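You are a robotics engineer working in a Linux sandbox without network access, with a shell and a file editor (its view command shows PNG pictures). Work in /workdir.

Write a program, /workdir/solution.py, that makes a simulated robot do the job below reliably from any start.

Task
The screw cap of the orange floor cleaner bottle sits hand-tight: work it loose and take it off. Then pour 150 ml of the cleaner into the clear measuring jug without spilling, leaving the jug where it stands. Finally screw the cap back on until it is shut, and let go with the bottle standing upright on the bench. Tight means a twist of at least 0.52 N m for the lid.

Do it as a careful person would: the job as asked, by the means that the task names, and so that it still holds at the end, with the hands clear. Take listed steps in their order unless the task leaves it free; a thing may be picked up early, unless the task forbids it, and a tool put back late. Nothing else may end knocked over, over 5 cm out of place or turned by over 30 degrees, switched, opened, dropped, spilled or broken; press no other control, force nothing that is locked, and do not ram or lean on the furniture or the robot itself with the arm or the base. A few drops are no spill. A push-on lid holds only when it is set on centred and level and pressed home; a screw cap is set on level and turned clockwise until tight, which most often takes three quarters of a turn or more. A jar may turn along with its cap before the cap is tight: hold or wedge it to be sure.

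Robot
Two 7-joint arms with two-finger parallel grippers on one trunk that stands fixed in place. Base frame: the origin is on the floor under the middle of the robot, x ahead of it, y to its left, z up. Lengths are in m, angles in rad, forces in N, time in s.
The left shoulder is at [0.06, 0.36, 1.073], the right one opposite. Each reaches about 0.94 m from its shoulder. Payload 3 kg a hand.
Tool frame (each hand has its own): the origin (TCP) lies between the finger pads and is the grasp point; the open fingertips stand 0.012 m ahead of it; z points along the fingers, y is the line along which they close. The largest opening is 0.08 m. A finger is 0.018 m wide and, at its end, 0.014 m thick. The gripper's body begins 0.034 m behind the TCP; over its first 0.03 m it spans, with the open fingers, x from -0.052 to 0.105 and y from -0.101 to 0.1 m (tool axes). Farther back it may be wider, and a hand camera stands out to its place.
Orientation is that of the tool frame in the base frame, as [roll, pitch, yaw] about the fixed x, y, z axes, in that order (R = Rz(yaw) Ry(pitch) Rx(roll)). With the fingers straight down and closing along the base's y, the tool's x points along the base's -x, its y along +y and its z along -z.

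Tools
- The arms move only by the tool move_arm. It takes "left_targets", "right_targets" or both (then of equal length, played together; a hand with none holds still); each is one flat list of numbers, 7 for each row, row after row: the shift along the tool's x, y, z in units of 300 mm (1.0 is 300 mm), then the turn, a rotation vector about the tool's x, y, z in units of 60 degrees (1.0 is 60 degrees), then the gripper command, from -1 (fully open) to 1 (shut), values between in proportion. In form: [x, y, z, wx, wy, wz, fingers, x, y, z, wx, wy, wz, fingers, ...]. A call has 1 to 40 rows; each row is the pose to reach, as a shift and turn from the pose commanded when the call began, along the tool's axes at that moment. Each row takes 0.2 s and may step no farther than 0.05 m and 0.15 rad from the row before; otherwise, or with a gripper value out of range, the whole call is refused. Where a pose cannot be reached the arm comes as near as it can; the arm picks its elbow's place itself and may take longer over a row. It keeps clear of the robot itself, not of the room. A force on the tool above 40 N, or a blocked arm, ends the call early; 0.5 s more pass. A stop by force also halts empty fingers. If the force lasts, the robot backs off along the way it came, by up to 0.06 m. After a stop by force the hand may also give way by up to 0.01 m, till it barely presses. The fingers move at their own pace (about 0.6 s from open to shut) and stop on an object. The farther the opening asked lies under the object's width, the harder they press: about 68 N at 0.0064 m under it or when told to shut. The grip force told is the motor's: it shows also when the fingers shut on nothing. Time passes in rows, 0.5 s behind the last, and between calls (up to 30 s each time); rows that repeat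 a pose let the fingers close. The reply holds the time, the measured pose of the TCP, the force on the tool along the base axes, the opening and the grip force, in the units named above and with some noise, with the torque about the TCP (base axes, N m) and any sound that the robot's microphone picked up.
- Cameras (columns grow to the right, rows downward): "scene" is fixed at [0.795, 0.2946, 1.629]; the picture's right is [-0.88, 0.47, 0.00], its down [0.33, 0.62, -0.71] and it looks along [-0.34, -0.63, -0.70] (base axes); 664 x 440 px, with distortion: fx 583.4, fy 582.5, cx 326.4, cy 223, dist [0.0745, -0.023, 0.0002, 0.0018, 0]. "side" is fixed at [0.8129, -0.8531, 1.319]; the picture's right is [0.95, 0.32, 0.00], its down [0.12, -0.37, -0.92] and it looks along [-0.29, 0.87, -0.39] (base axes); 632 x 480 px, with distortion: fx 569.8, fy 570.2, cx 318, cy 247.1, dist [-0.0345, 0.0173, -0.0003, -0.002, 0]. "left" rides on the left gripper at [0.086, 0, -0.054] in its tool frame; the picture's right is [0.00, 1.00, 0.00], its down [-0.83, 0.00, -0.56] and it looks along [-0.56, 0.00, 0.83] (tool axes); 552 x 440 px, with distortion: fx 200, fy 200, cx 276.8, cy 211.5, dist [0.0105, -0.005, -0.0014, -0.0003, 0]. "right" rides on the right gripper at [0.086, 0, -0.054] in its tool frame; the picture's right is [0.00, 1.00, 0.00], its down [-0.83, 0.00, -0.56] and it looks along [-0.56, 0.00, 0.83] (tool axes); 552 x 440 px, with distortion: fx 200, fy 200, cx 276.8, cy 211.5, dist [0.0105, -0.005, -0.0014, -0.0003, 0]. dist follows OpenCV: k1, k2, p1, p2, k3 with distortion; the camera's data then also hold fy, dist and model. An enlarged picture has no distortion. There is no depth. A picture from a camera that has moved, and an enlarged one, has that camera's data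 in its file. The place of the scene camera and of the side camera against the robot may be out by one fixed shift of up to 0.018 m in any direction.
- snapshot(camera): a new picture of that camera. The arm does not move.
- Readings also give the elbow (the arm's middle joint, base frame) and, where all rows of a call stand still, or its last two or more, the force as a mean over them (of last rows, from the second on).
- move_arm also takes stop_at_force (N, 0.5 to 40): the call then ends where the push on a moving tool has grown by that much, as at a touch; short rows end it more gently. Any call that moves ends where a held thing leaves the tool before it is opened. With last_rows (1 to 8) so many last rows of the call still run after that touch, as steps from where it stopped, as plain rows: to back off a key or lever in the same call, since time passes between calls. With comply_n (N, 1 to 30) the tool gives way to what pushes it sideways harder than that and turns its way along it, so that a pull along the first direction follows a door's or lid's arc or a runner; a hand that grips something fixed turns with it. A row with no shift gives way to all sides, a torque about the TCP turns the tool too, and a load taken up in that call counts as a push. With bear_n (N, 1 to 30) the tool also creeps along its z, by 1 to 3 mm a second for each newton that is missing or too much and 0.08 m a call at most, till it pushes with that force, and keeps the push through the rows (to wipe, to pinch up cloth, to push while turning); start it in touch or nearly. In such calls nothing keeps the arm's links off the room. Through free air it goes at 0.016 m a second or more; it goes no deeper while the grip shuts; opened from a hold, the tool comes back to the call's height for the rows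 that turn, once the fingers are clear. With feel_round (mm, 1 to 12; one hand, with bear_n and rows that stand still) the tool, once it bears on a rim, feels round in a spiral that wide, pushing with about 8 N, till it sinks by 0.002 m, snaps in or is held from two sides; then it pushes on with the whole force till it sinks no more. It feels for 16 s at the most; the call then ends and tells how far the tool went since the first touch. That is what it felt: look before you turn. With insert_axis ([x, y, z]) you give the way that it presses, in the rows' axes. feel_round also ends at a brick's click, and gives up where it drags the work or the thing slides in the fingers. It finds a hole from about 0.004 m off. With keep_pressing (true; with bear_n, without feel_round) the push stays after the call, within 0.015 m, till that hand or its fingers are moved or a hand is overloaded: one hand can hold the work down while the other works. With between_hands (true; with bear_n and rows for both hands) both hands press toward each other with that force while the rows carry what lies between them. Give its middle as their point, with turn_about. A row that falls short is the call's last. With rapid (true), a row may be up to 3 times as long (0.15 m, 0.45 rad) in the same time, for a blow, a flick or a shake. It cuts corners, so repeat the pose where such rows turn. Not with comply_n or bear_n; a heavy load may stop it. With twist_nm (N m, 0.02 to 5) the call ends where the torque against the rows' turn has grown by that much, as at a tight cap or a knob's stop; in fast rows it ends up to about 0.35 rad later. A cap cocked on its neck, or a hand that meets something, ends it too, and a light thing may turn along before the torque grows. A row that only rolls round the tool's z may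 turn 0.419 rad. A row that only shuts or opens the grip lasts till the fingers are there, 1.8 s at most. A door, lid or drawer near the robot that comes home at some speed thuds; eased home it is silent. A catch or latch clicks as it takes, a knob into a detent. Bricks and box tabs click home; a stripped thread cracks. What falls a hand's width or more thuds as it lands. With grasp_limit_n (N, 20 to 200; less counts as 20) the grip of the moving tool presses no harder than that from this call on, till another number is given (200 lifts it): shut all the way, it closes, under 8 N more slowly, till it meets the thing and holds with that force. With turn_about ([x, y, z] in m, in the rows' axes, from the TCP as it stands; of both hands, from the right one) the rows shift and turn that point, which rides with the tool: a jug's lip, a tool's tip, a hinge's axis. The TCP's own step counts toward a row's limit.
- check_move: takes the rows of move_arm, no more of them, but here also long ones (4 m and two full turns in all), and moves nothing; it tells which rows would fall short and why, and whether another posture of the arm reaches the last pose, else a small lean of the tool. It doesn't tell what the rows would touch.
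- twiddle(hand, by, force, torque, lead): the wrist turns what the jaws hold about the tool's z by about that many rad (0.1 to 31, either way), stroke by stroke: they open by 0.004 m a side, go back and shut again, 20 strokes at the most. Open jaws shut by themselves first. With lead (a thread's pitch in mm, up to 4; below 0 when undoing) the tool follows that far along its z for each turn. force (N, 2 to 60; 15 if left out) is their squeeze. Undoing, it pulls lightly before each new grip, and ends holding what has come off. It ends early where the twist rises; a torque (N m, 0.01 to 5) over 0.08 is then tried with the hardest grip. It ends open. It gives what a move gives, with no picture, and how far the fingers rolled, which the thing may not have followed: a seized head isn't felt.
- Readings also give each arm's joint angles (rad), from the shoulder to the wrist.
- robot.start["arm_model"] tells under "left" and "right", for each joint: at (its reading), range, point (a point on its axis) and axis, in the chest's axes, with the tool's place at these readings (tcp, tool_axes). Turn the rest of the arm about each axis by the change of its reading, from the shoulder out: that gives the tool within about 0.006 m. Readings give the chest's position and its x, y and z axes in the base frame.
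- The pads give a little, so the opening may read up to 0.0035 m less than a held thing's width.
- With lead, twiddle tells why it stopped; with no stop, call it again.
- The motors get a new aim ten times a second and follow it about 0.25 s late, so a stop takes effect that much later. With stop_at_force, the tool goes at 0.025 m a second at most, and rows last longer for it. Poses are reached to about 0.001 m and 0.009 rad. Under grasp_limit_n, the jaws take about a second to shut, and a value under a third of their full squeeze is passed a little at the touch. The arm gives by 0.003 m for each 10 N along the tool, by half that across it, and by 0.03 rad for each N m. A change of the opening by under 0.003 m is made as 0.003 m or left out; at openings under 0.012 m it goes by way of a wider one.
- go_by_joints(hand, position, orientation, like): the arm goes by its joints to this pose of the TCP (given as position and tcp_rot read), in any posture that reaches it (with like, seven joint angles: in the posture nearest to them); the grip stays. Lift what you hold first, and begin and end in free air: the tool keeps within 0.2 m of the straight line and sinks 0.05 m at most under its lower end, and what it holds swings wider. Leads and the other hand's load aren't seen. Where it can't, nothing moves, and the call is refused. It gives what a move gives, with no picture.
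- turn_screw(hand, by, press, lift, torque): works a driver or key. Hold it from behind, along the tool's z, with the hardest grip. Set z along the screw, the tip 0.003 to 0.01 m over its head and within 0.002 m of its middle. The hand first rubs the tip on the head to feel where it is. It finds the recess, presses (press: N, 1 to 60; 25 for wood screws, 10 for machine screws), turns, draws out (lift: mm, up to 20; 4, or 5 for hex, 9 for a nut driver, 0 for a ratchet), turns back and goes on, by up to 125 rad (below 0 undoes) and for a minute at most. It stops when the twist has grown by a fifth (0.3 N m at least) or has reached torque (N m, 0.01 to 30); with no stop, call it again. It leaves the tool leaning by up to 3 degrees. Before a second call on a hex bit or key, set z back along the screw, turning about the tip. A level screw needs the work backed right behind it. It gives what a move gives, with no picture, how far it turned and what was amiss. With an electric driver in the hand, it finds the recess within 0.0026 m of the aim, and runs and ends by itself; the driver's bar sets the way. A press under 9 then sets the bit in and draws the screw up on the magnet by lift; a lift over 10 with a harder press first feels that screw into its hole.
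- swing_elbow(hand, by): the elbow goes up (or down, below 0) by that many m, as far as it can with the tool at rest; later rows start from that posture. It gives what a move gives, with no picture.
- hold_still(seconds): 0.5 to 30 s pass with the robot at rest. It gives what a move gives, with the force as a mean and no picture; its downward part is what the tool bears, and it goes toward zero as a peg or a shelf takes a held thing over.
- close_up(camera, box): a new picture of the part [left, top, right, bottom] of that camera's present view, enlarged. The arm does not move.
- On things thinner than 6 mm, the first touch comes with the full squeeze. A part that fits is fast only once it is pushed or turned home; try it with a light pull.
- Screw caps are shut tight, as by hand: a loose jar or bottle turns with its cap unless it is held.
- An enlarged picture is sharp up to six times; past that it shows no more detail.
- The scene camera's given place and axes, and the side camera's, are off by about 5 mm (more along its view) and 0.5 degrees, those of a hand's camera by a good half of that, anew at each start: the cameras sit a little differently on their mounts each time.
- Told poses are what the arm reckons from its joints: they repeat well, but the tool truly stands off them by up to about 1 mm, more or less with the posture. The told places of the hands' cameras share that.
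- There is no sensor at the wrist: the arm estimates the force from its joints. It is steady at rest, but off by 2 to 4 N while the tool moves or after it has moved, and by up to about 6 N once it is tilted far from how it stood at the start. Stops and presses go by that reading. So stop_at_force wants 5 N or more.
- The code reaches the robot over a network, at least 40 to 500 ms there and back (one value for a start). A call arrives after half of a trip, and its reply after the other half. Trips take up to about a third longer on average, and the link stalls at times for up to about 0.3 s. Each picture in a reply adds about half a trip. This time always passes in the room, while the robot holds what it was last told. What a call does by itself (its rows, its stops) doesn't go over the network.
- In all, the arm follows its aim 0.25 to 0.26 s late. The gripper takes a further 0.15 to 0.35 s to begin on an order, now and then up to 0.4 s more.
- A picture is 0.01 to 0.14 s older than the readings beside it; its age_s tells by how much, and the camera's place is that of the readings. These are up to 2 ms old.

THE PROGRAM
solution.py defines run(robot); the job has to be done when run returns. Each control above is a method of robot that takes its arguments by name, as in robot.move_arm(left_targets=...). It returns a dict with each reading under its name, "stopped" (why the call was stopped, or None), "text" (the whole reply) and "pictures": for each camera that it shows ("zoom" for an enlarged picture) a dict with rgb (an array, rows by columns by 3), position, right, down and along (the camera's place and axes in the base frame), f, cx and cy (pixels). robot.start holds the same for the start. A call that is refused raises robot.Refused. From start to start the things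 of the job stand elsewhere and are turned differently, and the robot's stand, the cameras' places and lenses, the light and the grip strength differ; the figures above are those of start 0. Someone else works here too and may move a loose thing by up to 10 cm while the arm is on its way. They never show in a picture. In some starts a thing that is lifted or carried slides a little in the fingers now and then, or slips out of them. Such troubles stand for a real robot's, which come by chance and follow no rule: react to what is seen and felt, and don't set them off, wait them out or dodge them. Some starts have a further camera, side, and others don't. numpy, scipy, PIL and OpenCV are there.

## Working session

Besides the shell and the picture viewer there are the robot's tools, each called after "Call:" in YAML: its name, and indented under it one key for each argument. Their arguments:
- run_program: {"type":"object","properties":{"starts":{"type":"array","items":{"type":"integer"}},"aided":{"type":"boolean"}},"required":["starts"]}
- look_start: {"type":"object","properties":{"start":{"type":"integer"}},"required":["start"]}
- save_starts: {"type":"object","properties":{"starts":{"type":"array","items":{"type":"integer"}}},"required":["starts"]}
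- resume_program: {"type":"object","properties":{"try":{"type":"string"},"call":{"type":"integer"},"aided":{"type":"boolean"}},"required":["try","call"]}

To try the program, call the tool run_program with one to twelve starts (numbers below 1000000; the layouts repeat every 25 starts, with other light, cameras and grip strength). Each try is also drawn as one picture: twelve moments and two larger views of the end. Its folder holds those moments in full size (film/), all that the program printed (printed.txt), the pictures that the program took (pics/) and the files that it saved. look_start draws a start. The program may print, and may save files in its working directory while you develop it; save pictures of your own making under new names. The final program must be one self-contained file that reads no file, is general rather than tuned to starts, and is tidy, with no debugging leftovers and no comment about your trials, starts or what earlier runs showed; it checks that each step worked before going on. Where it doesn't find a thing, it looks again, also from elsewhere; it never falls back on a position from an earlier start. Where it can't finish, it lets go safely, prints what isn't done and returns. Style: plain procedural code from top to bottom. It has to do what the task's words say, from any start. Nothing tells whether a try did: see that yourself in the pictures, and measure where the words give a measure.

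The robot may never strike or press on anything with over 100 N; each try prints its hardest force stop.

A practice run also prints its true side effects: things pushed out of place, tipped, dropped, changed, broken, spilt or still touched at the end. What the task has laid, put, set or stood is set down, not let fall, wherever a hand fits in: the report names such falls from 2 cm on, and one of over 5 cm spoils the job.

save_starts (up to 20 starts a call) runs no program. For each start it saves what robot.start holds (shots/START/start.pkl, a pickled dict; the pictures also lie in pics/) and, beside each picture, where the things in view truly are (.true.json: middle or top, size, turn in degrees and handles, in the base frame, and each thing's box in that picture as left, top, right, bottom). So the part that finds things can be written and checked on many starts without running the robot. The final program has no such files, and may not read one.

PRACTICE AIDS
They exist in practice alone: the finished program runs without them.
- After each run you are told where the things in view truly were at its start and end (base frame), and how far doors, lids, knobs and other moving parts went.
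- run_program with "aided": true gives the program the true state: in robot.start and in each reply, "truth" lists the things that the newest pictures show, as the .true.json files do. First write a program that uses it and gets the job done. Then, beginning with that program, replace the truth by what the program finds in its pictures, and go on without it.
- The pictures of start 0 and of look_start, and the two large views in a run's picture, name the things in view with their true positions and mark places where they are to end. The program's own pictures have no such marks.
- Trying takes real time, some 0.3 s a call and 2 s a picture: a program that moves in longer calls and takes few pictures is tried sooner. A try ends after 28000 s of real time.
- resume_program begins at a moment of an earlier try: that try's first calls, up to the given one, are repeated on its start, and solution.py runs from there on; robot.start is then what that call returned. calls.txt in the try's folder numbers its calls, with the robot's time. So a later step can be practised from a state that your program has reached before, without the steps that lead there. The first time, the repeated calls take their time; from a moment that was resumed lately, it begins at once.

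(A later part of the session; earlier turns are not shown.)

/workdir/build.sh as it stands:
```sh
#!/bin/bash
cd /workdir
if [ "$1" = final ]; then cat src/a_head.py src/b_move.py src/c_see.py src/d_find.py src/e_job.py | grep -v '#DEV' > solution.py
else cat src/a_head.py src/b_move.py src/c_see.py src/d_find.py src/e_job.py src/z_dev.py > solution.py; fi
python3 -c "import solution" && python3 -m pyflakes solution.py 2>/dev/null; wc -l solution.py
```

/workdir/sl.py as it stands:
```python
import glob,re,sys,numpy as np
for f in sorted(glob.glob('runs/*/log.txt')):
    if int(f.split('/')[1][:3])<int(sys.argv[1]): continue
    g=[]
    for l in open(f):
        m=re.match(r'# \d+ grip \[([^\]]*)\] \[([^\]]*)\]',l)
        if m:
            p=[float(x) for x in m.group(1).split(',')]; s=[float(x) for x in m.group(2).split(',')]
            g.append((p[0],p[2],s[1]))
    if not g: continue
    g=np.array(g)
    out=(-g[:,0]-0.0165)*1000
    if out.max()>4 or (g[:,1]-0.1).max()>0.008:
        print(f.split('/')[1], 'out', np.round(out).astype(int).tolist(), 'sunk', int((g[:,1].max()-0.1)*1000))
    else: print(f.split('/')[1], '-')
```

Call:
run_program:
  starts: [53723,34,74,91,15,16,32,4]
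  aided: true

```text
start 53723: the program ran to its end; ended at 546 s after 338 calls; force stops 0; side effects: none; picture: runs/063_start53723/film.png
truly, at the start (base frame, m): floor cleaner bottle middle [0.828, 0.136, 0.884], turned 44.0 degrees; measuring jug middle [0.727, -0.283, 0.832], turned 59.0 degrees; lid middle [0.828, 0.136, 0.999], turned 44.0 degrees; returned shampoo flip lid middle [0.915, 0.385, 0.945], turned to -0.0 degrees (shut 0.0, open 150.0)
truly, at the end (base frame, m): floor cleaner bottle middle [0.69, 0.1, 0.884], turned 0.0 degrees; measuring jug middle [0.727, -0.283, 0.832], turned 59.0 degrees; lid middle [0.69, 0.1, 1.0], turned -86.0 degrees; returned shampoo flip lid middle [0.915, 0.385, 0.945], turned to -0.0 degrees (shut 0.0, open 150.0); hand scanner middle [0.99, 0.14, 0.844], turned 90.0 degrees; scanner trigger middle [0.992, 0.14, 0.866], slid to -0.0 (shut 0.0, open 0.005)
truly, parts that move: returned shampoo flip lid turns from 0 (shut) to 150 (open) degrees: -0 at the start, -0 to -0 on the way, -0 at the end; scanner trigger slides from 0 (shut) to 5 (open) mm: -0 at the start, -0 to -0 on the way, -0 at the end; print key slides from 0 (shut) to 2 (open) mm: -0 at the start, -0 to -0 on the way, -0 at the end; pink shampoo flip lid turns from 0 (shut) to 150 (open) degrees: -0 at the start, -0 to -0 on the way, -0 at the end; pink shampoo flip lid turns from 0 (shut) to 150 (open) degrees: -0 at the start, -0 to -0 on the way, -0 at the end; pink shampoo flip lid turns from 0 (shut) to 150 (open) degrees: 0 at the start, 0 to 0 on the way, 0 at the end; printer lid turns from 0 (shut) to 105 (open) degrees: -0 at the start, -0 to -0 on the way, -0 at the end; blue shampoo flip lid turns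 from 0 (shut) to 150 (open) degrees: -0 at the start, -0 to -0 on the way, -0 at the end
The jug holds 150 ml.
Done.

start 34: the program ran to its end; ended at 652 s after 373 calls; force stops 0; side effects: none; picture: runs/063_start34/film.png
truly, at the start (base frame, m): floor cleaner bottle middle [0.863, -0.004, 0.884], turned -169.0 degrees; measuring jug middle [0.777, -0.367, 0.832], turned -85.0 degrees
truly, at the end (base frame, m): floor cleaner bottle middle [0.696, 0.1, 0.884], turned -179.0 degrees; measuring jug middle [0.777, -0.367, 0.832], turned -85.0 degrees; lid middle [0.696, 0.1, 1.0], turned 91.0 degrees; returned shampoo flip lid middle [0.915, 0.335, 0.945], turned to -0.0 degrees (shut 0.0, open 150.0); hand scanner middle [0.99, 0.09, 0.844], turned 90.0 degrees; returned shampoo bottle middle [0.915, 0.335, 0.85], turned -90.0 degrees
truly, parts that move: returned shampoo flip lid turns from 0 (shut) to 150 (open) degrees: -0 at the start, -0 to -0 on the way, -0 at the end; pink shampoo flip lid turns from 0 (shut) to 150 (open) degrees: -0 at the start, -0 to -0 on the way, -0 at the end; pink shampoo flip lid turns from 0 (shut) to 150 (open) degrees: -0 at the start, -0 to -0 on the way, -0 at the end; check scale tare button slides from 0 (shut) to 2 (open) mm: -0 at the start, -0 to -0 on the way, -0 at the end; pink shampoo flip lid turns from 0 (shut) to 150 (open) degrees: 0 at the start, 0 to 0 on the way, 0 at the end; pink shampoo flip lid turns from 0 (shut) to 150 (open) degrees: -0 at the start, -0 to -0 on the way, -0 at the end; blue shampoo flip lid turns from 0 (shut) to 150 (open) degrees: 0 at the start, 0 to 0 on the way, -0 at the end; print key slides from 0 (shut) to 2 (open) mm: -0 at the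 start, -0 to -0 on the way, -0 at the end
The jug holds 147 ml.
Done.

start 74: the program ran to its end; ended at 847 s after 477 calls; force stops 0; side effects: none; picture: runs/063_start74/film.png
truly, at the start (base frame, m): floor cleaner bottle middle [0.665, 0.121, 0.884], turned 176.0 degrees; measuring jug middle [0.805, -0.289, 0.832], turned -130.0 degrees; lid middle [0.665, 0.121, 0.999], turned 176.0 degrees; returned shampoo flip lid middle [0.915, 0.385, 0.945], turned to -0.0 degrees (shut 0.0, open 150.0)
truly, at the end (base frame, m): floor cleaner bottle middle [0.687, 0.1, 0.884], turned 180.0 degrees; measuring jug middle [0.805, -0.289, 0.832], turned -130.0 degrees; lid middle [0.687, 0.1, 1.0], turned 87.0 degrees; returned shampoo flip lid middle [0.915, 0.385, 0.945], turned to -0.0 degrees (shut 0.0, open 150.0); hand scanner middle [0.99, 0.14, 0.844], turned 90.0 degrees; scanner trigger middle [0.992, 0.14, 0.866], slid to -0.0 (shut 0.0, open 0.005)
truly, parts that move: returned shampoo flip lid turns from 0 (shut) to 150 (open) degrees: -0 at the start, -0 to -0 on the way, -0 at the end; scanner trigger slides from 0 (shut) to 5 (open) mm: -0 at the start, -0 to -0 on the way, -0 at the end; printer lid turns from 0 (shut) to 105 (open) degrees: -0 at the start, -0 to -0 on the way, -0 at the end; blue shampoo flip lid turns from 0 (shut) to 150 (open) degrees: -0 at the start, -0 to -0 on the way, -0 at the end; pink shampoo flip lid turns from 0 (shut) to 150 (open) degrees: -0 at the start, -0 to -0 on the way, -0 at the end; check scale tare button slides from 0 (shut) to 2 (open) mm: -0 at the start, -0 to -0 on the way, -0 at the end; print key slides from 0 (shut) to 2 (open) mm: -0 at the start, -0 to -0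 on the way, -0 at the end
The jug holds 148 ml.
Done.

start 91: the program ran to its end; ended at 508 s after 325 calls; force stops 0; side effects: none; picture: runs/063_start91/film.png
truly, at the start (base frame, m): floor cleaner bottle middle [0.775, 0.03, 0.884], turned 159.0 degrees; measuring jug middle [0.836, -0.171, 0.832], turned 87.0 degrees; lid middle [0.775, 0.03, 0.999], turned 159.0 degrees
truly, at the end (base frame, m): floor cleaner bottle middle [0.689, 0.11, 0.884], turned -179.0 degrees; measuring jug middle [0.836, -0.171, 0.832], turned 87.0 degrees; lid middle [0.689, 0.11, 1.0], turned 89.0 degrees; hand scanner middle [0.99, 0.19, 0.844], turned 90.0 degrees; scanner trigger middle [0.992, 0.19, 0.866], slid to -0.0 (shut 0.0, open 0.005)
truly, parts that move: scanner trigger slides from 0 (shut) to 5 (open) mm: -0 at the start, -0 to -0 on the way, -0 at the end; returned shampoo flip lid turns from 0 (shut) to 150 (open) degrees: -0 at the start, -0 to -0 on the way, -0 at the end; blue shampoo flip lid turns from 0 (shut) to 150 (open) degrees: -0 at the start, -0 to -0 on the way, -0 at the end; blue shampoo flip lid turns from 0 (shut) to 150 (open) degrees: -0 at the start, -0 to -0 on the way, -0 at the end; pink shampoo flip lid turns from 0 (shut) to 150 (open) degrees: 0 at the start, 0 to 0 on the way, 0 at the end; pink shampoo flip lid turns from 0 (shut) to 150 (open) degrees: -0 at the start, -0 to -0 on the way, -0 at the end; check scale tare button slides from 0 (shut) to 2 (open) mm: -0 at the start, -0 to -0 on the way, -0 at the end; blue shampoo flip lid turns from 0 (shut) to 150 (open) degrees: 0 at the start, 0 to 0 on the way, 0 at the end
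The jug holds 149 ml.
Done.

start 15: the program ran to its end; ended at 443 s after 306 calls; force stops 0; side effects: none; picture: runs/063_start15/film.png
truly, at the start (base frame, m): floor cleaner bottle middle [0.675, 0.082, 0.884], turned -74.0 degrees; measuring jug middle [0.706, -0.097, 0.832], turned -110.0 degrees; lid middle [0.675, 0.082, 0.999], turned -74.0 degrees
truly, at the end (base frame, m): floor cleaner bottle middle [0.696, 0.217, 0.884], turned 0.0 degrees; measuring jug middle [0.706, -0.097, 0.832], turned -110.0 degrees; lid middle [0.696, 0.217, 1.0], turned -103.0 degrees; returned shampoo flip lid middle [0.915, 0.435, 0.945], turned to -0.0 degrees (shut 0.0, open 150.0); returned shampoo bottle middle [0.915, 0.435, 0.85], turned -90.0 degrees; hand scanner middle [0.99, 0.19, 0.844], turned 90.0 degrees
truly, parts that move: returned shampoo flip lid turns from 0 (shut) to 150 (open) degrees: -0 at the start, -0 to -0 on the way, -0 at the end; print key slides from 0 (shut) to 2 (open) mm: -0 at the start, -0 to -0 on the way, -0 at the end; printer lid turns from 0 (shut) to 105 (open) degrees: -0 at the start, -0 to -0 on the way, -0 at the end; scanner trigger slides from 0 (shut) to 5 (open) mm: -0 at the start, -0 to -0 on the way, -0 at the end; blue shampoo flip lid turns from 0 (shut) to 150 (open) degrees: -0 at the start, -0 to -0 on the way, -0 at the end; printer power key slides from 0 (shut) to 2 (open) mm: -0 at the start, -0 to -0 on the way, -0 at the end
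The jug holds 148 ml.
Done.

start 16: the program ran to its end; ended at 469 s after 314 calls; force stops 0; side effects: none; picture: runs/063_start16/film.png
truly, at the start (base frame, m): floor cleaner bottle middle [0.775, 0.03, 0.884], turned 159.0 degrees; measuring jug middle [0.836, -0.17, 0.832], turned 87.0 degrees; lid middle [0.775, 0.03, 0.999], turned 159.0 degrees
truly, at the end (base frame, m): floor cleaner bottle middle [0.693, 0.12, 0.884], turned -180.0 degrees; measuring jug middle [0.836, -0.17, 0.832], turned 87.0 degrees; lid middle [0.693, 0.12, 1.0], turned 93.0 degrees; hand scanner middle [0.99, 0.19, 0.844], turned 90.0 degrees; scanner trigger middle [0.992, 0.19, 0.866], slid to -0.0 (shut 0.0, open 0.005)
truly, parts that move: scanner trigger slides from 0 (shut) to 5 (open) mm: -0 at the start, -0 to -0 on the way, -0 at the end; returned shampoo flip lid turns from 0 (shut) to 150 (open) degrees: -0 at the start, -0 to -0 on the way, -0 at the end; blue shampoo flip lid turns from 0 (shut) to 150 (open) degrees: -0 at the start, -0 to -0 on the way, -0 at the end; blue shampoo flip lid turns from 0 (shut) to 150 (open) degrees: -0 at the start, -0 to -0 on the way, -0 at the end; pink shampoo flip lid turns from 0 (shut) to 150 (open) degrees: -0 at the start, -0 to -0 on the way, -0 at the end; check scale tare button slides from 0 (shut) to 2 (open) mm: -0 at the start, -0 to -0 on the way, -0 at the end; blue shampoo flip lid turns from 0 (shut) to 150 (open) degrees: 0 at the start, 0 to 0 on the way, 0 at the end; print key slides from 0 (shut) to 2 (open) mm: -0 at the start, -0 to -0 on the way, -0 at the end
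The jug holds 149 ml.
Done.

start 32: the program ran to its end; ended at 563 s after 335 calls; force stops 0; side effects: none; picture: runs/063_start32/film.png
truly, at the start (base frame, m): floor cleaner bottle middle [0.806, 0.156, 0.884], turned -170.0 degrees; measuring jug middle [0.743, -0.092, 0.832], turned -143.0 degrees; lid middle [0.806, 0.156, 0.999], turned -170.0 degrees
truly, at the end (base frame, m): floor cleaner bottle middle [0.69, 0.222, 0.884], turned -179.0 degrees; measuring jug middle [0.743, -0.092, 0.832], turned -143.0 degrees; lid middle [0.69, 0.222, 1.0], turned 96.0 degrees; returned shampoo flip lid middle [0.915, 0.385, 0.945], turned to -0.0 degrees (shut 0.0, open 150.0); returned shampoo bottle middle [0.915, 0.385, 0.85], turned -90.0 degrees; hand scanner middle [0.99, 0.14, 0.844], turned 90.0 degrees; scanner trigger middle [0.992, 0.14, 0.866], slid to -0.0 (shut 0.0, open 0.005)
truly, parts that move: returned shampoo flip lid turns from 0 (shut) to 150 (open) degrees: -0 at the start, -0 to -0 on the way, -0 at the end; scanner trigger slides from 0 (shut) to 5 (open) mm: -0 at the start, -0 to -0 on the way, -0 at the end; print key slides from 0 (shut) to 2 (open) mm: -0 at the start, -0 to -0 on the way, -0 at the end; pink shampoo flip lid turns from 0 (shut) to 150 (open) degrees: -0 at the start, -0 to -0 on the way, -0 at the end; printer power key slides from 0 (shut) to 2 (open) mm: -0 at the start, -0 to -0 on the way, -0 at the end; printer lid turns from 0 (shut) to 105 (open) degrees: -0 at the start, -0 to -0 on the way, -0 at the end; blue shampoo flip lid turns from 0 (shut) to 150 (open) degrees: -0 at the start, -0 to -0 on the way, -0 at the end
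The jug holds 150 ml.
Done.

start 4: the program ran to its end; ended at 561 s after 373 calls; force stops 0; side effects: none; picture: runs/063_start4/film.png
truly, at the start (base frame, m): floor cleaner bottle middle [0.823, 0.145, 0.884], turned 25.0 degrees; measuring jug middle [0.798, -0.183, 0.832], turned -66.0 degrees; lid middle [0.823, 0.145, 0.999], turned 25.0 degrees
truly, at the end (base frame, m): floor cleaner bottle middle [0.69, 0.129, 0.884], turned 0.0 degrees; measuring jug middle [0.798, -0.183, 0.832], turned -66.0 degrees; lid middle [0.69, 0.129, 1.0], turned -85.0 degrees; returned shampoo flip lid middle [0.915, 0.385, 0.945], turned to -0.0 degrees (shut 0.0, open 150.0); hand scanner middle [0.99, 0.14, 0.844], turned 90.0 degrees; returned shampoo bottle middle [0.915, 0.385, 0.85], turned -90.0 degrees
truly, parts that move: returned shampoo flip lid turns from 0 (shut) to 150 (open) degrees: -0 at the start, -0 to -0 on the way, -0 at the end; print key slides from 0 (shut) to 2 (open) mm: -0 at the start, -0 to -0 on the way, -0 at the end; pink shampoo flip lid turns from 0 (shut) to 150 (open) degrees: -0 at the start, -0 to -0 on the way, -0 at the end; pink shampoo flip lid turns from 0 (shut) to 150 (open) degrees: -0 at the start, -0 to -0 on the way, -0 at the end; pink shampoo flip lid turns from 0 (shut) to 150 (open) degrees: 0 at the start, 0 to 0 on the way, 0 at the end; printer power key slides from 0 (shut) to 2 (open) mm: -0 at the start, -0 to -0 on the way, -0 at the end; printer lid turns from 0 (shut) to 105 (open) degrees: -0 at the start, -0 to -0 on the way, -0 at the end; scanner trigger slides from 0 (shut) to 5 (open) mm: -0 at the start, -0 to -0 on the way, -0 at the end
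The jug holds 152 ml.
Done.
```

```bash
cd /workdir; python3 sl.py 63 | cut -c1-260; grep -c "ODD slid" runs/063*/log.txt; grep -h "ODD\|ONRIM" runs/063*/log.txt | awk '{print $3,$4}' | sort | uniq -c
```

```text
063_start15 out [-1, -1, 0, 4, 5, 4, 8, 7, 7, 7, 6, 6, 6, 4, 4, 5, 8, 8, 8] sunk 3
063_start16 -
063_start32 out [0, 0, 0, 1, 1, 1, 1, 0, 1, 1, 0, 0, 0, -1, -1, -2, -1, 9, 13, 13] sunk 1
063_start34 out [-1, 0, 0, 8, 9, 8, 8, 0, 0, 0, 2, 2, 2, 3, 3, 3, 3, 3, 1, 2, 2, 2, 2, 2, 4, 4, 8] sunk 5
063_start4 out [-2, -2, -2, 0, -1, -1, 6, 5, 6, 9, 0, -1, 0, 3, 4, 3, 4, 5, 5, 7, 6, 5, 5, 4, 3, 3, 8, 8, 8] sunk 29
063_start53723 out [0, 0, 0, 4, 5, 4, 4, 4, 4, 5, 4, 3, 3, 3, 3, 2, 2, 10, 9, 10] sunk 1
063_start74 out [0, 0, 0, 9, 7, 6, 6, -1, -1, 0, 8, 5, 5, 4, -1, -1, 3, 5, 4, 5, 4, 4, 5, 5, 5, 5, 6, 5, 6, 5, 5, 3, 2, 2, 0, 0, 1, 1, 0, 0] sunk 5
063_start91 out [0, -1, -1, 7, 10, 10, 10, 4, 4, 4, 6, 9, 9, 9, 8, 8, 8, 7, 7, 5, 4, 4, 4, 10, 10, 10] sunk 5
runs/063_start15/log.txt:0
runs/063_start16/log.txt:0
runs/063_start32/log.txt:0
runs/063_start34/log.txt:1
runs/063_start4/log.txt:1
runs/063_start53723/log.txt:0
runs/063_start74/log.txt:2
runs/063_start91/log.txt:1
      1 ODD deeper
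      2 ODD drag
      1 ODD regrip
      5 ODD slid
      1 ODD tidy
      2 ONRIM 
```

```bash
cd /workdir && ./build.sh final && python3 lint.py; cp solution.py final_v5.txt; rm -rf src_v5; cp -r src src_v5; diff final_v4.txt final_v5.txt
```

```text
1233 solution.py
undefined set()
' jug))\n    print("Not done: " + ", ".join(undone) + "." if undone else "Done.")\n'
1092c1092
<     for _ in range(8):
---
>     for allowed in np.linspace(0.006, 0.013, 8):
1102c1102
<         elif sight_grip(robot) > 0.01:
---
>         elif sight_grip(robot) > allowed:
```

Call:
run_program:
  starts: [80123,80124,80125,80126,80127,80128,80129,80130,80131,80132,80133,80134]

```text
start 80123: the program ran to its end; ended at 475 s after 320 calls; force stops 0; side effects: none; picture: runs/064_start80123/film.png
truly, at the start (base frame, m): floor cleaner bottle middle [0.828, 0.136, 0.884], turned 44.0 degrees; measuring jug middle [0.727, -0.283, 0.832], turned 59.0 degrees; lid middle [0.828, 0.136, 0.999], turned 44.0 degrees; returned shampoo flip lid middle [0.915, 0.385, 0.945], turned to -0.0 degrees (shut 0.0, open 150.0); blue shampoo flip lid middle [1.01, -0.373, 0.95], turned to -0.0 degrees (shut 0.0, open 150.0)
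truly, at the end (base frame, m): floor cleaner bottle middle [0.691, 0.102, 0.884], turned 0.0 degrees; measuring jug middle [0.727, -0.283, 0.832], turned 59.0 degrees; lid middle [0.691, 0.102, 1.0], turned -87.0 degrees; returned shampoo flip lid middle [0.915, 0.385, 0.945], turned to -0.0 degrees (shut 0.0, open 150.0); hand scanner middle [0.99, 0.14, 0.844], turned 90.0 degrees; scanner trigger middle [0.992, 0.14, 0.866], slid to -0.0 (shut 0.0, open 0.005)
truly, parts that move: returned shampoo flip lid turns from 0 (shut) to 150 (open) degrees: -0 at the start, -0 to -0 on the way, -0 at the end; blue shampoo flip lid turns from 0 (shut) to 150 (open) degrees: -0 at the start, -0 to -0 on the way, -0 at the end; scanner trigger slides from 0 (shut) to 5 (open) mm: -0 at the start, -0 to -0 on the way, -0 at the end; print key slides from 0 (shut) to 2 (open) mm: -0 at the start, -0 to -0 on the way, -0 at the end; check scale tare button slides from 0 (shut) to 2 (open) mm: -0 at the start, -0 to -0 on the way, -0 at the end; pink shampoo flip lid turns from 0 (shut) to 150 (open) degrees: -0 at the start, -0 to -0 on the way, -0 at the end; pink shampoo flip lid turns from 0 (shut) to 150 (open) degrees: -0 at the start, -0 to -0 on the way, -0 at the end; pink shampoo flip lid turns from 0 (shut) to 150 (open) degrees: 0 at the start, 0 to 0 on the way, 0 at the end
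The jug holds 149 ml.
Done.

start 80124: the program ran to its end; ended at 478 s after 316 calls; force stops 0; side effects: none; picture: runs/064_start80124/film.png
truly, at the start (base frame, m): floor cleaner bottle middle [0.665, 0.121, 0.884], turned 176.0 degrees; measuring jug middle [0.805, -0.289, 0.832], turned -130.0 degrees; lid middle [0.665, 0.121, 0.999], turned 176.0 degrees; returned shampoo flip lid middle [0.915, 0.385, 0.945], turned to -0.0 degrees (shut 0.0, open 150.0)
truly, at the end (base frame, m): floor cleaner bottle middle [0.687, 0.102, 0.884], turned -179.0 degrees; measuring jug middle [0.805, -0.289, 0.832], turned -130.0 degrees; lid middle [0.687, 0.102, 1.0], turned 82.0 degrees; returned shampoo flip lid middle [0.915, 0.385, 0.945], turned to -0.0 degrees (shut 0.0, open 150.0); hand scanner middle [0.99, 0.14, 0.844], turned 90.0 degrees
truly, parts that move: returned shampoo flip lid turns from 0 (shut) to 150 (open) degrees: -0 at the start, -0 to -0 on the way, -0 at the end; print key slides from 0 (shut) to 2 (open) mm: -0 at the start, -0 to -0 on the way, -0 at the end; printer lid turns from 0 (shut) to 105 (open) degrees: -0 at the start, -0 to -0 on the way, -0 at the end; blue shampoo flip lid turns from 0 (shut) to 150 (open) degrees: -0 at the start, -0 to -0 on the way, -0 at the end; pink shampoo flip lid turns from 0 (shut) to 150 (open) degrees: -0 at the start, -0 to -0 on the way, -0 at the end; pink shampoo flip lid turns from 0 (shut) to 150 (open) degrees: -0 at the start, -0 to -0 on the way, -0 at the end; pink shampoo flip lid turns from 0 (shut) to 150 (open) degrees: 0 at the start, 0 to 0 on the way, 0 at the end; scanner trigger slides from 0 (shut) to 5 (open) mm: -0 at the start, -0 to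 -0 on the way, -0 at the end
The jug holds 152 ml.
Done.

start 80125: the program ran to its end; ended at 493 s after 305 calls; force stops 0; side effects: none; picture: runs/064_start80125/film.png
truly, at the start (base frame, m): floor cleaner bottle middle [0.676, -0.081, 0.884], turned 177.0 degrees; measuring jug middle [0.711, -0.26, 0.832], turned 107.0 degrees; lid middle [0.676, -0.081, 0.999], turned 177.0 degrees; returned shampoo flip lid middle [0.915, 0.335, 0.945], turned to -0.0 degrees (shut 0.0, open 150.0)
truly, at the end (base frame, m): floor cleaner bottle middle [0.691, 0.101, 0.884], turned 180.0 degrees; measuring jug middle [0.711, -0.26, 0.832], turned 107.0 degrees; lid middle [0.691, 0.101, 1.0], turned 93.0 degrees; returned shampoo flip lid middle [0.915, 0.335, 0.945], turned to -0.0 degrees (shut 0.0, open 150.0); hand scanner middle [0.99, 0.09, 0.844], turned 90.0 degrees; returned shampoo bottle middle [0.915, 0.335, 0.85], turned -90.0 degrees
truly, parts that move: returned shampoo flip lid turns from 0 (shut) to 150 (open) degrees: -0 at the start, -0 to -0 on the way, -0 at the end; print key slides from 0 (shut) to 2 (open) mm: -0 at the start, -0 to -0 on the way, -0 at the end; printer lid turns from 0 (shut) to 105 (open) degrees: -0 at the start, -0 to -0 on the way, -0 at the end; scanner trigger slides from 0 (shut) to 5 (open) mm: -0 at the start, -0 to -0 on the way, -0 at the end; blue shampoo flip lid turns from 0 (shut) to 150 (open) degrees: -0 at the start, -0 to -0 on the way, -0 at the end; printer power key slides from 0 (shut) to 2 (open) mm: -0 at the start, -0 to -0 on the way, -0 at the end
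The jug holds 150 ml.
Done.

start 80126: the program ran to its end; ended at 505 s after 318 calls; force stops 0; side effects: none; picture: runs/064_start80126/film.png
truly, at the start (base frame, m): floor cleaner bottle middle [0.789, 0.212, 0.884], turned 7.0 degrees; measuring jug middle [0.659, -0.28, 0.832], turned -105.0 degrees; lid middle [0.789, 0.212, 0.999], turned 7.0 degrees; returned shampoo flip lid middle [0.865, 0.385, 0.945], turned to -0.0 degrees (shut 0.0, open 150.0)
truly, at the end (base frame, m): floor cleaner bottle middle [0.646, 0.1, 0.884], turned -1.0 degrees; measuring jug middle [0.659, -0.28, 0.832], turned -105.0 degrees; lid middle [0.646, 0.1, 1.0], turned 44.0 degrees; hand scanner middle [0.94, 0.14, 0.844], turned 90.0 degrees; returned shampoo flip lid middle [0.865, 0.385, 0.945], turned to -0.0 degrees (shut 0.0, open 150.0)
truly, parts that move: returned shampoo flip lid turns from 0 (shut) to 150 (open) degrees: -0 at the start, -0 to -0 on the way, -0 at the end; blue shampoo flip lid turns from 0 (shut) to 150 (open) degrees: -0 at the start, -0 to -0 on the way, -0 at the end; print key slides from 0 (shut) to 2 (open) mm: -0 at the start, -0 to -0 on the way, -0 at the end; printer power key slides from 0 (shut) to 2 (open) mm: -0 at the start, -0 to -0 on the way, -0 at the end; check scale tare button slides from 0 (shut) to 2 (open) mm: -0 at the start, -0 to -0 on the way, -0 at the end; printer lid turns from 0 (shut) to 105 (open) degrees: -0 at the start, -0 to -0 on the way, -0 at the end; pink shampoo flip lid turns from 0 (shut) to 150 (open) degrees: -0 at the start, -0 to -0 on the way, -0 at the end; pink shampoo flip lid turns from 0 (shut) to 150 (open) degrees: 0 at the start, 0 to 0 on the way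, 0 at the end
The jug holds 148 ml.
Done.

start 80127: the program ran to its end; ended at 534 s after 368 calls; force stops 0; side effects: none; picture: runs/064_start80127/film.png
truly, at the start (base frame, m): floor cleaner bottle middle [0.891, -0.023, 0.884], turned 134.0 degrees; measuring jug middle [0.745, -0.229, 0.832], turned 166.0 degrees; lid middle [0.891, -0.023, 0.999], turned 134.0 degrees
truly, at the end (base frame, m): floor cleaner bottle middle [0.737, 0.101, 0.884], turned 179.0 degrees; measuring jug middle [0.745, -0.229, 0.832], turned 166.0 degrees; lid middle [0.737, 0.101, 0.999], turned 89.0 degrees; returned shampoo flip lid middle [0.965, 0.385, 0.945], turned to -0.0 degrees (shut 0.0, open 150.0); hand scanner middle [1.04, 0.14, 0.844], turned 90.0 degrees; scanner trigger middle [1.042, 0.14, 0.866], slid to -0.0 (shut 0.0, open 0.005)
truly, parts that move: scanner trigger slides from 0 (shut) to 5 (open) mm: -0 at the start, -0 to -0 on the way, -0 at the end; returned shampoo flip lid turns from 0 (shut) to 150 (open) degrees: -0 at the start, -0 to -0 on the way, -0 at the end; pink shampoo flip lid turns from 0 (shut) to 150 (open) degrees: -0 at the start, -0 to -0 on the way, -0 at the end; check scale tare button slides from 0 (shut) to 2 (open) mm: -0 at the start, -0 to -0 on the way, -0 at the end; blue shampoo flip lid turns from 0 (shut) to 150 (open) degrees: -0 at the start, -0 to -0 on the way, -0 at the end; pink shampoo flip lid turns from 0 (shut) to 150 (open) degrees: -0 at the start, -0 to -0 on the way, -0 at the end; pink shampoo flip lid turns from 0 (shut) to 150 (open) degrees: -0 at the start, -0 to -0 on the way, -0 at the end; printer lid turns from 0 (shut) to 105 (open) degrees: -0 at the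 start, -0 to -0 on the way, -0 at the end
The jug holds 149 ml.
Done.

start 80128: the program ran to its end; ended at 463 s after 314 calls; force stops 0; side effects: none; picture: runs/064_start80128/film.png
truly, at the start (base frame, m): floor cleaner bottle middle [0.74, 0.146, 0.884], turned -13.0 degrees; measuring jug middle [0.78, -0.276, 0.832], turned 177.0 degrees; lid middle [0.74, 0.146, 0.999], turned -13.0 degrees
truly, at the end (base frame, m): floor cleaner bottle middle [0.692, 0.1, 0.884], turned 1.0 degrees; measuring jug middle [0.78, -0.276, 0.832], turned 177.0 degrees; lid middle [0.692, 0.1, 1.0], turned -84.0 degrees; hand scanner middle [0.99, 0.19, 0.844], turned 90.0 degrees; scanner trigger middle [0.992, 0.19, 0.866], slid to -0.0 (shut 0.0, open 0.005)
truly, parts that move: scanner trigger slides from 0 (shut) to 5 (open) mm: -0 at the start, -0 to -0 on the way, -0 at the end; returned shampoo flip lid turns from 0 (shut) to 150 (open) degrees: -0 at the start, -0 to -0 on the way, -0 at the end; print key slides from 0 (shut) to 2 (open) mm: -0 at the start, -0 to -0 on the way, -0 at the end; printer lid turns from 0 (shut) to 105 (open) degrees: -0 at the start, -0 to -0 on the way, -0 at the end; blue shampoo flip lid turns from 0 (shut) to 150 (open) degrees: -0 at the start, -0 to -0 on the way, -0 at the end; pink shampoo flip lid turns from 0 (shut) to 150 (open) degrees: -0 at the start, -0 to -0 on the way, -0 at the end; blue shampoo flip lid turns from 0 (shut) to 150 (open) degrees: -0 at the start, -0 to -0 on the way, -0 at the end; pink shampoo flip lid turns from 0 (shut) to 150 (open) degrees: -0 at the start, -0 to -0 on the way, -0 at the end
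The jug holds 148 ml.
Done.

start 80129: the program ran to its end; ended at 667 s after 414 calls; force stops 0; side effects: none; picture: runs/064_start80129/film.png
truly, at the start (base frame, m): floor cleaner bottle middle [0.823, 0.145, 0.884], turned 25.0 degrees; measuring jug middle [0.798, -0.183, 0.832], turned -66.0 degrees; lid middle [0.823, 0.145, 0.999], turned 25.0 degrees
truly, at the end (base frame, m): floor cleaner bottle middle [0.689, 0.127, 0.884], turned 1.0 degrees; measuring jug middle [0.798, -0.183, 0.832], turned -66.0 degrees; lid middle [0.689, 0.127, 0.999], turned -101.0 degrees; returned shampoo flip lid middle [0.915, 0.385, 0.945], turned to -0.0 degrees (shut 0.0, open 150.0); hand scanner middle [0.99, 0.14, 0.844], turned 90.0 degrees
truly, parts that move: returned shampoo flip lid turns from 0 (shut) to 150 (open) degrees: -0 at the start, -0 to -0 on the way, -0 at the end; print key slides from 0 (shut) to 2 (open) mm: -0 at the start, -0 to -0 on the way, -0 at the end; pink shampoo flip lid turns from 0 (shut) to 150 (open) degrees: 0 at the start, 0 to 0 on the way, 0 at the end; pink shampoo flip lid turns from 0 (shut) to 150 (open) degrees: -0 at the start, -0 to -0 on the way, -0 at the end; printer power key slides from 0 (shut) to 2 (open) mm: -0 at the start, -0 to -0 on the way, -0 at the end; printer lid turns from 0 (shut) to 105 (open) degrees: -0 at the start, -0 to -0 on the way, -0 at the end; blue shampoo flip lid turns from 0 (shut) to 150 (open) degrees: -0 at the start, -0 to -0 on the way, -0 at the end; pink shampoo flip lid turns from 0 (shut) to 150 (open) degrees: -0 at the start, -0 to -0 on the way, -0 at the end
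The jug holds 148 ml.
Done.

start 80130: the program ran to its end; ended at 602 s after 328 calls; force stops 0; side effects: none; picture: runs/064_start80130/film.png
truly, at the start (base frame, m): floor cleaner bottle middle [0.724, -0.037, 0.884], turned 110.0 degrees; measuring jug middle [0.835, -0.226, 0.832], turned -5.0 degrees; lid middle [0.724, -0.037, 0.999], turned 110.0 degrees
truly, at the end (base frame, m): floor cleaner bottle middle [0.747, 0.101, 0.884], turned 180.0 degrees; measuring jug middle [0.835, -0.226, 0.832], turned -5.0 degrees; lid middle [0.747, 0.101, 0.999], turned 83.0 degrees; returned shampoo flip lid middle [0.965, 0.385, 0.945], turned to -0.0 degrees (shut 0.0, open 150.0); hand scanner middle [1.04, 0.14, 0.844], turned 90.0 degrees; scanner trigger middle [1.042, 0.14, 0.866], slid to -0.0 (shut 0.0, open 0.005)
truly, parts that move: scanner trigger slides from 0 (shut) to 5 (open) mm: -0 at the start, -0 to -0 on the way, -0 at the end; returned shampoo flip lid turns from 0 (shut) to 150 (open) degrees: -0 at the start, -0 to -0 on the way, -0 at the end; printer lid turns from 0 (shut) to 105 (open) degrees: -0 at the start, -0 to -0 on the way, -0 at the end; blue shampoo flip lid turns from 0 (shut) to 150 (open) degrees: -0 at the start, -0 to -0 on the way, -0 at the end; pink shampoo flip lid turns from 0 (shut) to 150 (open) degrees: -0 at the start, -0 to -0 on the way, -0 at the end; print key slides from 0 (shut) to 2 (open) mm: -0 at the start, -0 to -0 on the way, -0 at the end
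The jug holds 148 ml.
Done.

start 80131: the program ran to its end; ended at 444 s after 308 calls; force stops 0; side effects: none; picture: runs/064_start80131/film.png
truly, at the start (base frame, m): floor cleaner bottle middle [0.668, 0.162, 0.884], turned -67.0 degrees; measuring jug middle [0.776, -0.172, 0.832], turned -107.0 degrees; lid middle [0.668, 0.162, 0.999], turned -67.0 degrees
truly, at the end (base frame, m): floor cleaner bottle middle [0.691, 0.146, 0.884], turned 0.0 degrees; measuring jug middle [0.776, -0.172, 0.832], turned -107.0 degrees; lid middle [0.691, 0.146, 1.0], turned -88.0 degrees; returned shampoo flip lid middle [0.915, 0.385, 0.945], turned to -0.0 degrees (shut 0.0, open 150.0); hand scanner middle [0.99, 0.14, 0.844], turned 90.0 degrees; scanner trigger middle [0.992, 0.14, 0.866], slid to -0.0 (shut 0.0, open 0.005); returned shampoo bottle middle [0.915, 0.385, 0.85], turned -90.0 degrees
truly, parts that move: returned shampoo flip lid turns from 0 (shut) to 150 (open) degrees: -0 at the start, -0 to -0 on the way, -0 at the end; scanner trigger slides from 0 (shut) to 5 (open) mm: -0 at the start, -0 to -0 on the way, -0 at the end; printer lid turns from 0 (shut) to 105 (open) degrees: -0 at the start, -0 to -0 on the way, -0 at the end; blue shampoo flip lid turns from 0 (shut) to 150 (open) degrees: -0 at the start, -0 to -0 on the way, -0 at the end; pink shampoo flip lid turns from 0 (shut) to 150 (open) degrees: -0 at the start, -0 to -0 on the way, -0 at the end; print key slides from 0 (shut) to 2 (open) mm: -0 at the start, -0 to -0 on the way, -0 at the end; printer power key slides from 0 (shut) to 2 (open) mm: -0 at the start, -0 to -0 on the way, -0 at the end
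The jug holds 150 ml.
Done.

start 80132: the program ran to its end; ended at 462 s after 307 calls; force stops 0; side effects: none; picture: runs/064_start80132/film.png
truly, at the start (base frame, m): floor cleaner bottle middle [0.806, 0.156, 0.884], turned -170.0 degrees; measuring jug middle [0.743, -0.092, 0.832], turned -143.0 degrees; lid middle [0.806, 0.156, 0.999], turned -170.0 degrees
truly, at the end (base frame, m): floor cleaner bottle middle [0.685, 0.219, 0.884], turned -180.0 degrees; measuring jug middle [0.743, -0.092, 0.832], turned -143.0 degrees; lid middle [0.685, 0.219, 1.0], turned 94.0 degrees; returned shampoo flip lid middle [0.915, 0.385, 0.945], turned to -0.0 degrees (shut 0.0, open 150.0); returned shampoo bottle middle [0.915, 0.385, 0.85], turned -90.0 degrees; hand scanner middle [0.99, 0.14, 0.844], turned 90.0 degrees
truly, parts that move: returned shampoo flip lid turns from 0 (shut) to 150 (open) degrees: -0 at the start, -0 to -0 on the way, -0 at the end; print key slides from 0 (shut) to 2 (open) mm: -0 at the start, -0 to -0 on the way, -0 at the end; pink shampoo flip lid turns from 0 (shut) to 150 (open) degrees: -0 at the start, -0 to -0 on the way, -0 at the end; printer power key slides from 0 (shut) to 2 (open) mm: -0 at the start, -0 to -0 on the way, -0 at the end; printer lid turns from 0 (shut) to 105 (open) degrees: -0 at the start, -0 to -0 on the way, -0 at the end; scanner trigger slides from 0 (shut) to 5 (open) mm: -0 at the start, -0 to -0 on the way, -0 at the end; blue shampoo flip lid turns from 0 (shut) to 150 (open) degrees: -0 at the start, -0 to -0 on the way, -0 at the end
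The jug holds 152 ml.
Done.

start 80133: the program ran to its end; ended at 579 s after 303 calls; force stops 0; side effects: none; picture: runs/064_start80133/film.png
truly, at the start (base frame, m): floor cleaner bottle middle [0.655, 0.32, 0.884], turned -121.0 degrees; measuring jug middle [0.635, -0.225, 0.832], turned -172.0 degrees; lid middle [0.655, 0.32, 0.999], turned -121.0 degrees
truly, at the end (base frame, m): floor cleaner bottle middle [0.644, 0.1, 0.884], turned 180.0 degrees; measuring jug middle [0.635, -0.225, 0.832], turned -172.0 degrees; lid middle [0.644, 0.1, 1.0], turned 91.0 degrees; hand scanner middle [0.94, 0.19, 0.844], turned 90.0 degrees; scanner trigger middle [0.942, 0.19, 0.866], slid to -0.0 (shut 0.0, open 0.005)
truly, parts that move: blue shampoo flip lid turns from 0 (shut) to 150 (open) degrees: -0 at the start, -0 to -0 on the way, -0 at the end; returned shampoo flip lid turns from 0 (shut) to 150 (open) degrees: -0 at the start, -0 to -0 on the way, -0 at the end; scanner trigger slides from 0 (shut) to 5 (open) mm: -0 at the start, -0 to -0 on the way, -0 at the end; print key slides from 0 (shut) to 2 (open) mm: -0 at the start, -0 to -0 on the way, -0 at the end; printer power key slides from 0 (shut) to 2 (open) mm: -0 at the start, -0 to -0 on the way, -0 at the end; printer lid turns from 0 (shut) to 105 (open) degrees: -0 at the start, -0 to -0 on the way, -0 at the end
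The jug holds 147 ml.
Done.

start 80134: the program ran to its end; ended at 503 s after 326 calls; force stops 0; side effects: none; picture: runs/064_start80134/film.png
truly, at the start (base frame, m): floor cleaner bottle middle [0.863, -0.004, 0.884], turned -169.0 degrees; measuring jug middle [0.777, -0.367, 0.832], turned -85.0 degrees; lid middle [0.863, -0.004, 0.999], turned -169.0 degrees
truly, at the end (base frame, m): floor cleaner bottle middle [0.69, 0.099, 0.884], turned -179.0 degrees; measuring jug middle [0.777, -0.367, 0.832], turned -85.0 degrees; lid middle [0.69, 0.099, 0.999], turned 92.0 degrees; returned shampoo flip lid middle [0.915, 0.335, 0.945], turned to -0.0 degrees (shut 0.0, open 150.0); hand scanner middle [0.99, 0.09, 0.844], turned 90.0 degrees; returned shampoo bottle middle [0.915, 0.335, 0.85], turned -90.0 degrees
truly, parts that move: returned shampoo flip lid turns from 0 (shut) to 150 (open) degrees: -0 at the start, -0 to -0 on the way, -0 at the end; pink shampoo flip lid turns from 0 (shut) to 150 (open) degrees: -0 at the start, -0 to -0 on the way, -0 at the end; pink shampoo flip lid turns from 0 (shut) to 150 (open) degrees: -0 at the start, -0 to -0 on the way, -0 at the end; check scale tare button slides from 0 (shut) to 2 (open) mm: -0 at the start, -0 to -0 on the way, -0 at the end; pink shampoo flip lid turns from 0 (shut) to 150 (open) degrees: -0 at the start, -0 to -0 on the way, -0 at the end; blue shampoo flip lid turns from 0 (shut) to 150 (open) degrees: 0 at the start, 0 to 0 on the way, -0 at the end; print key slides from 0 (shut) to 2 (open) mm: -0 at the start, -0 to -0 on the way, -0 at the end; printer lid turns from 0 (shut) to 105 (open) degrees: -0 at the start, -0 to -0 on the way,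 -0 at the end
The jug holds 150 ml.
Done.
```

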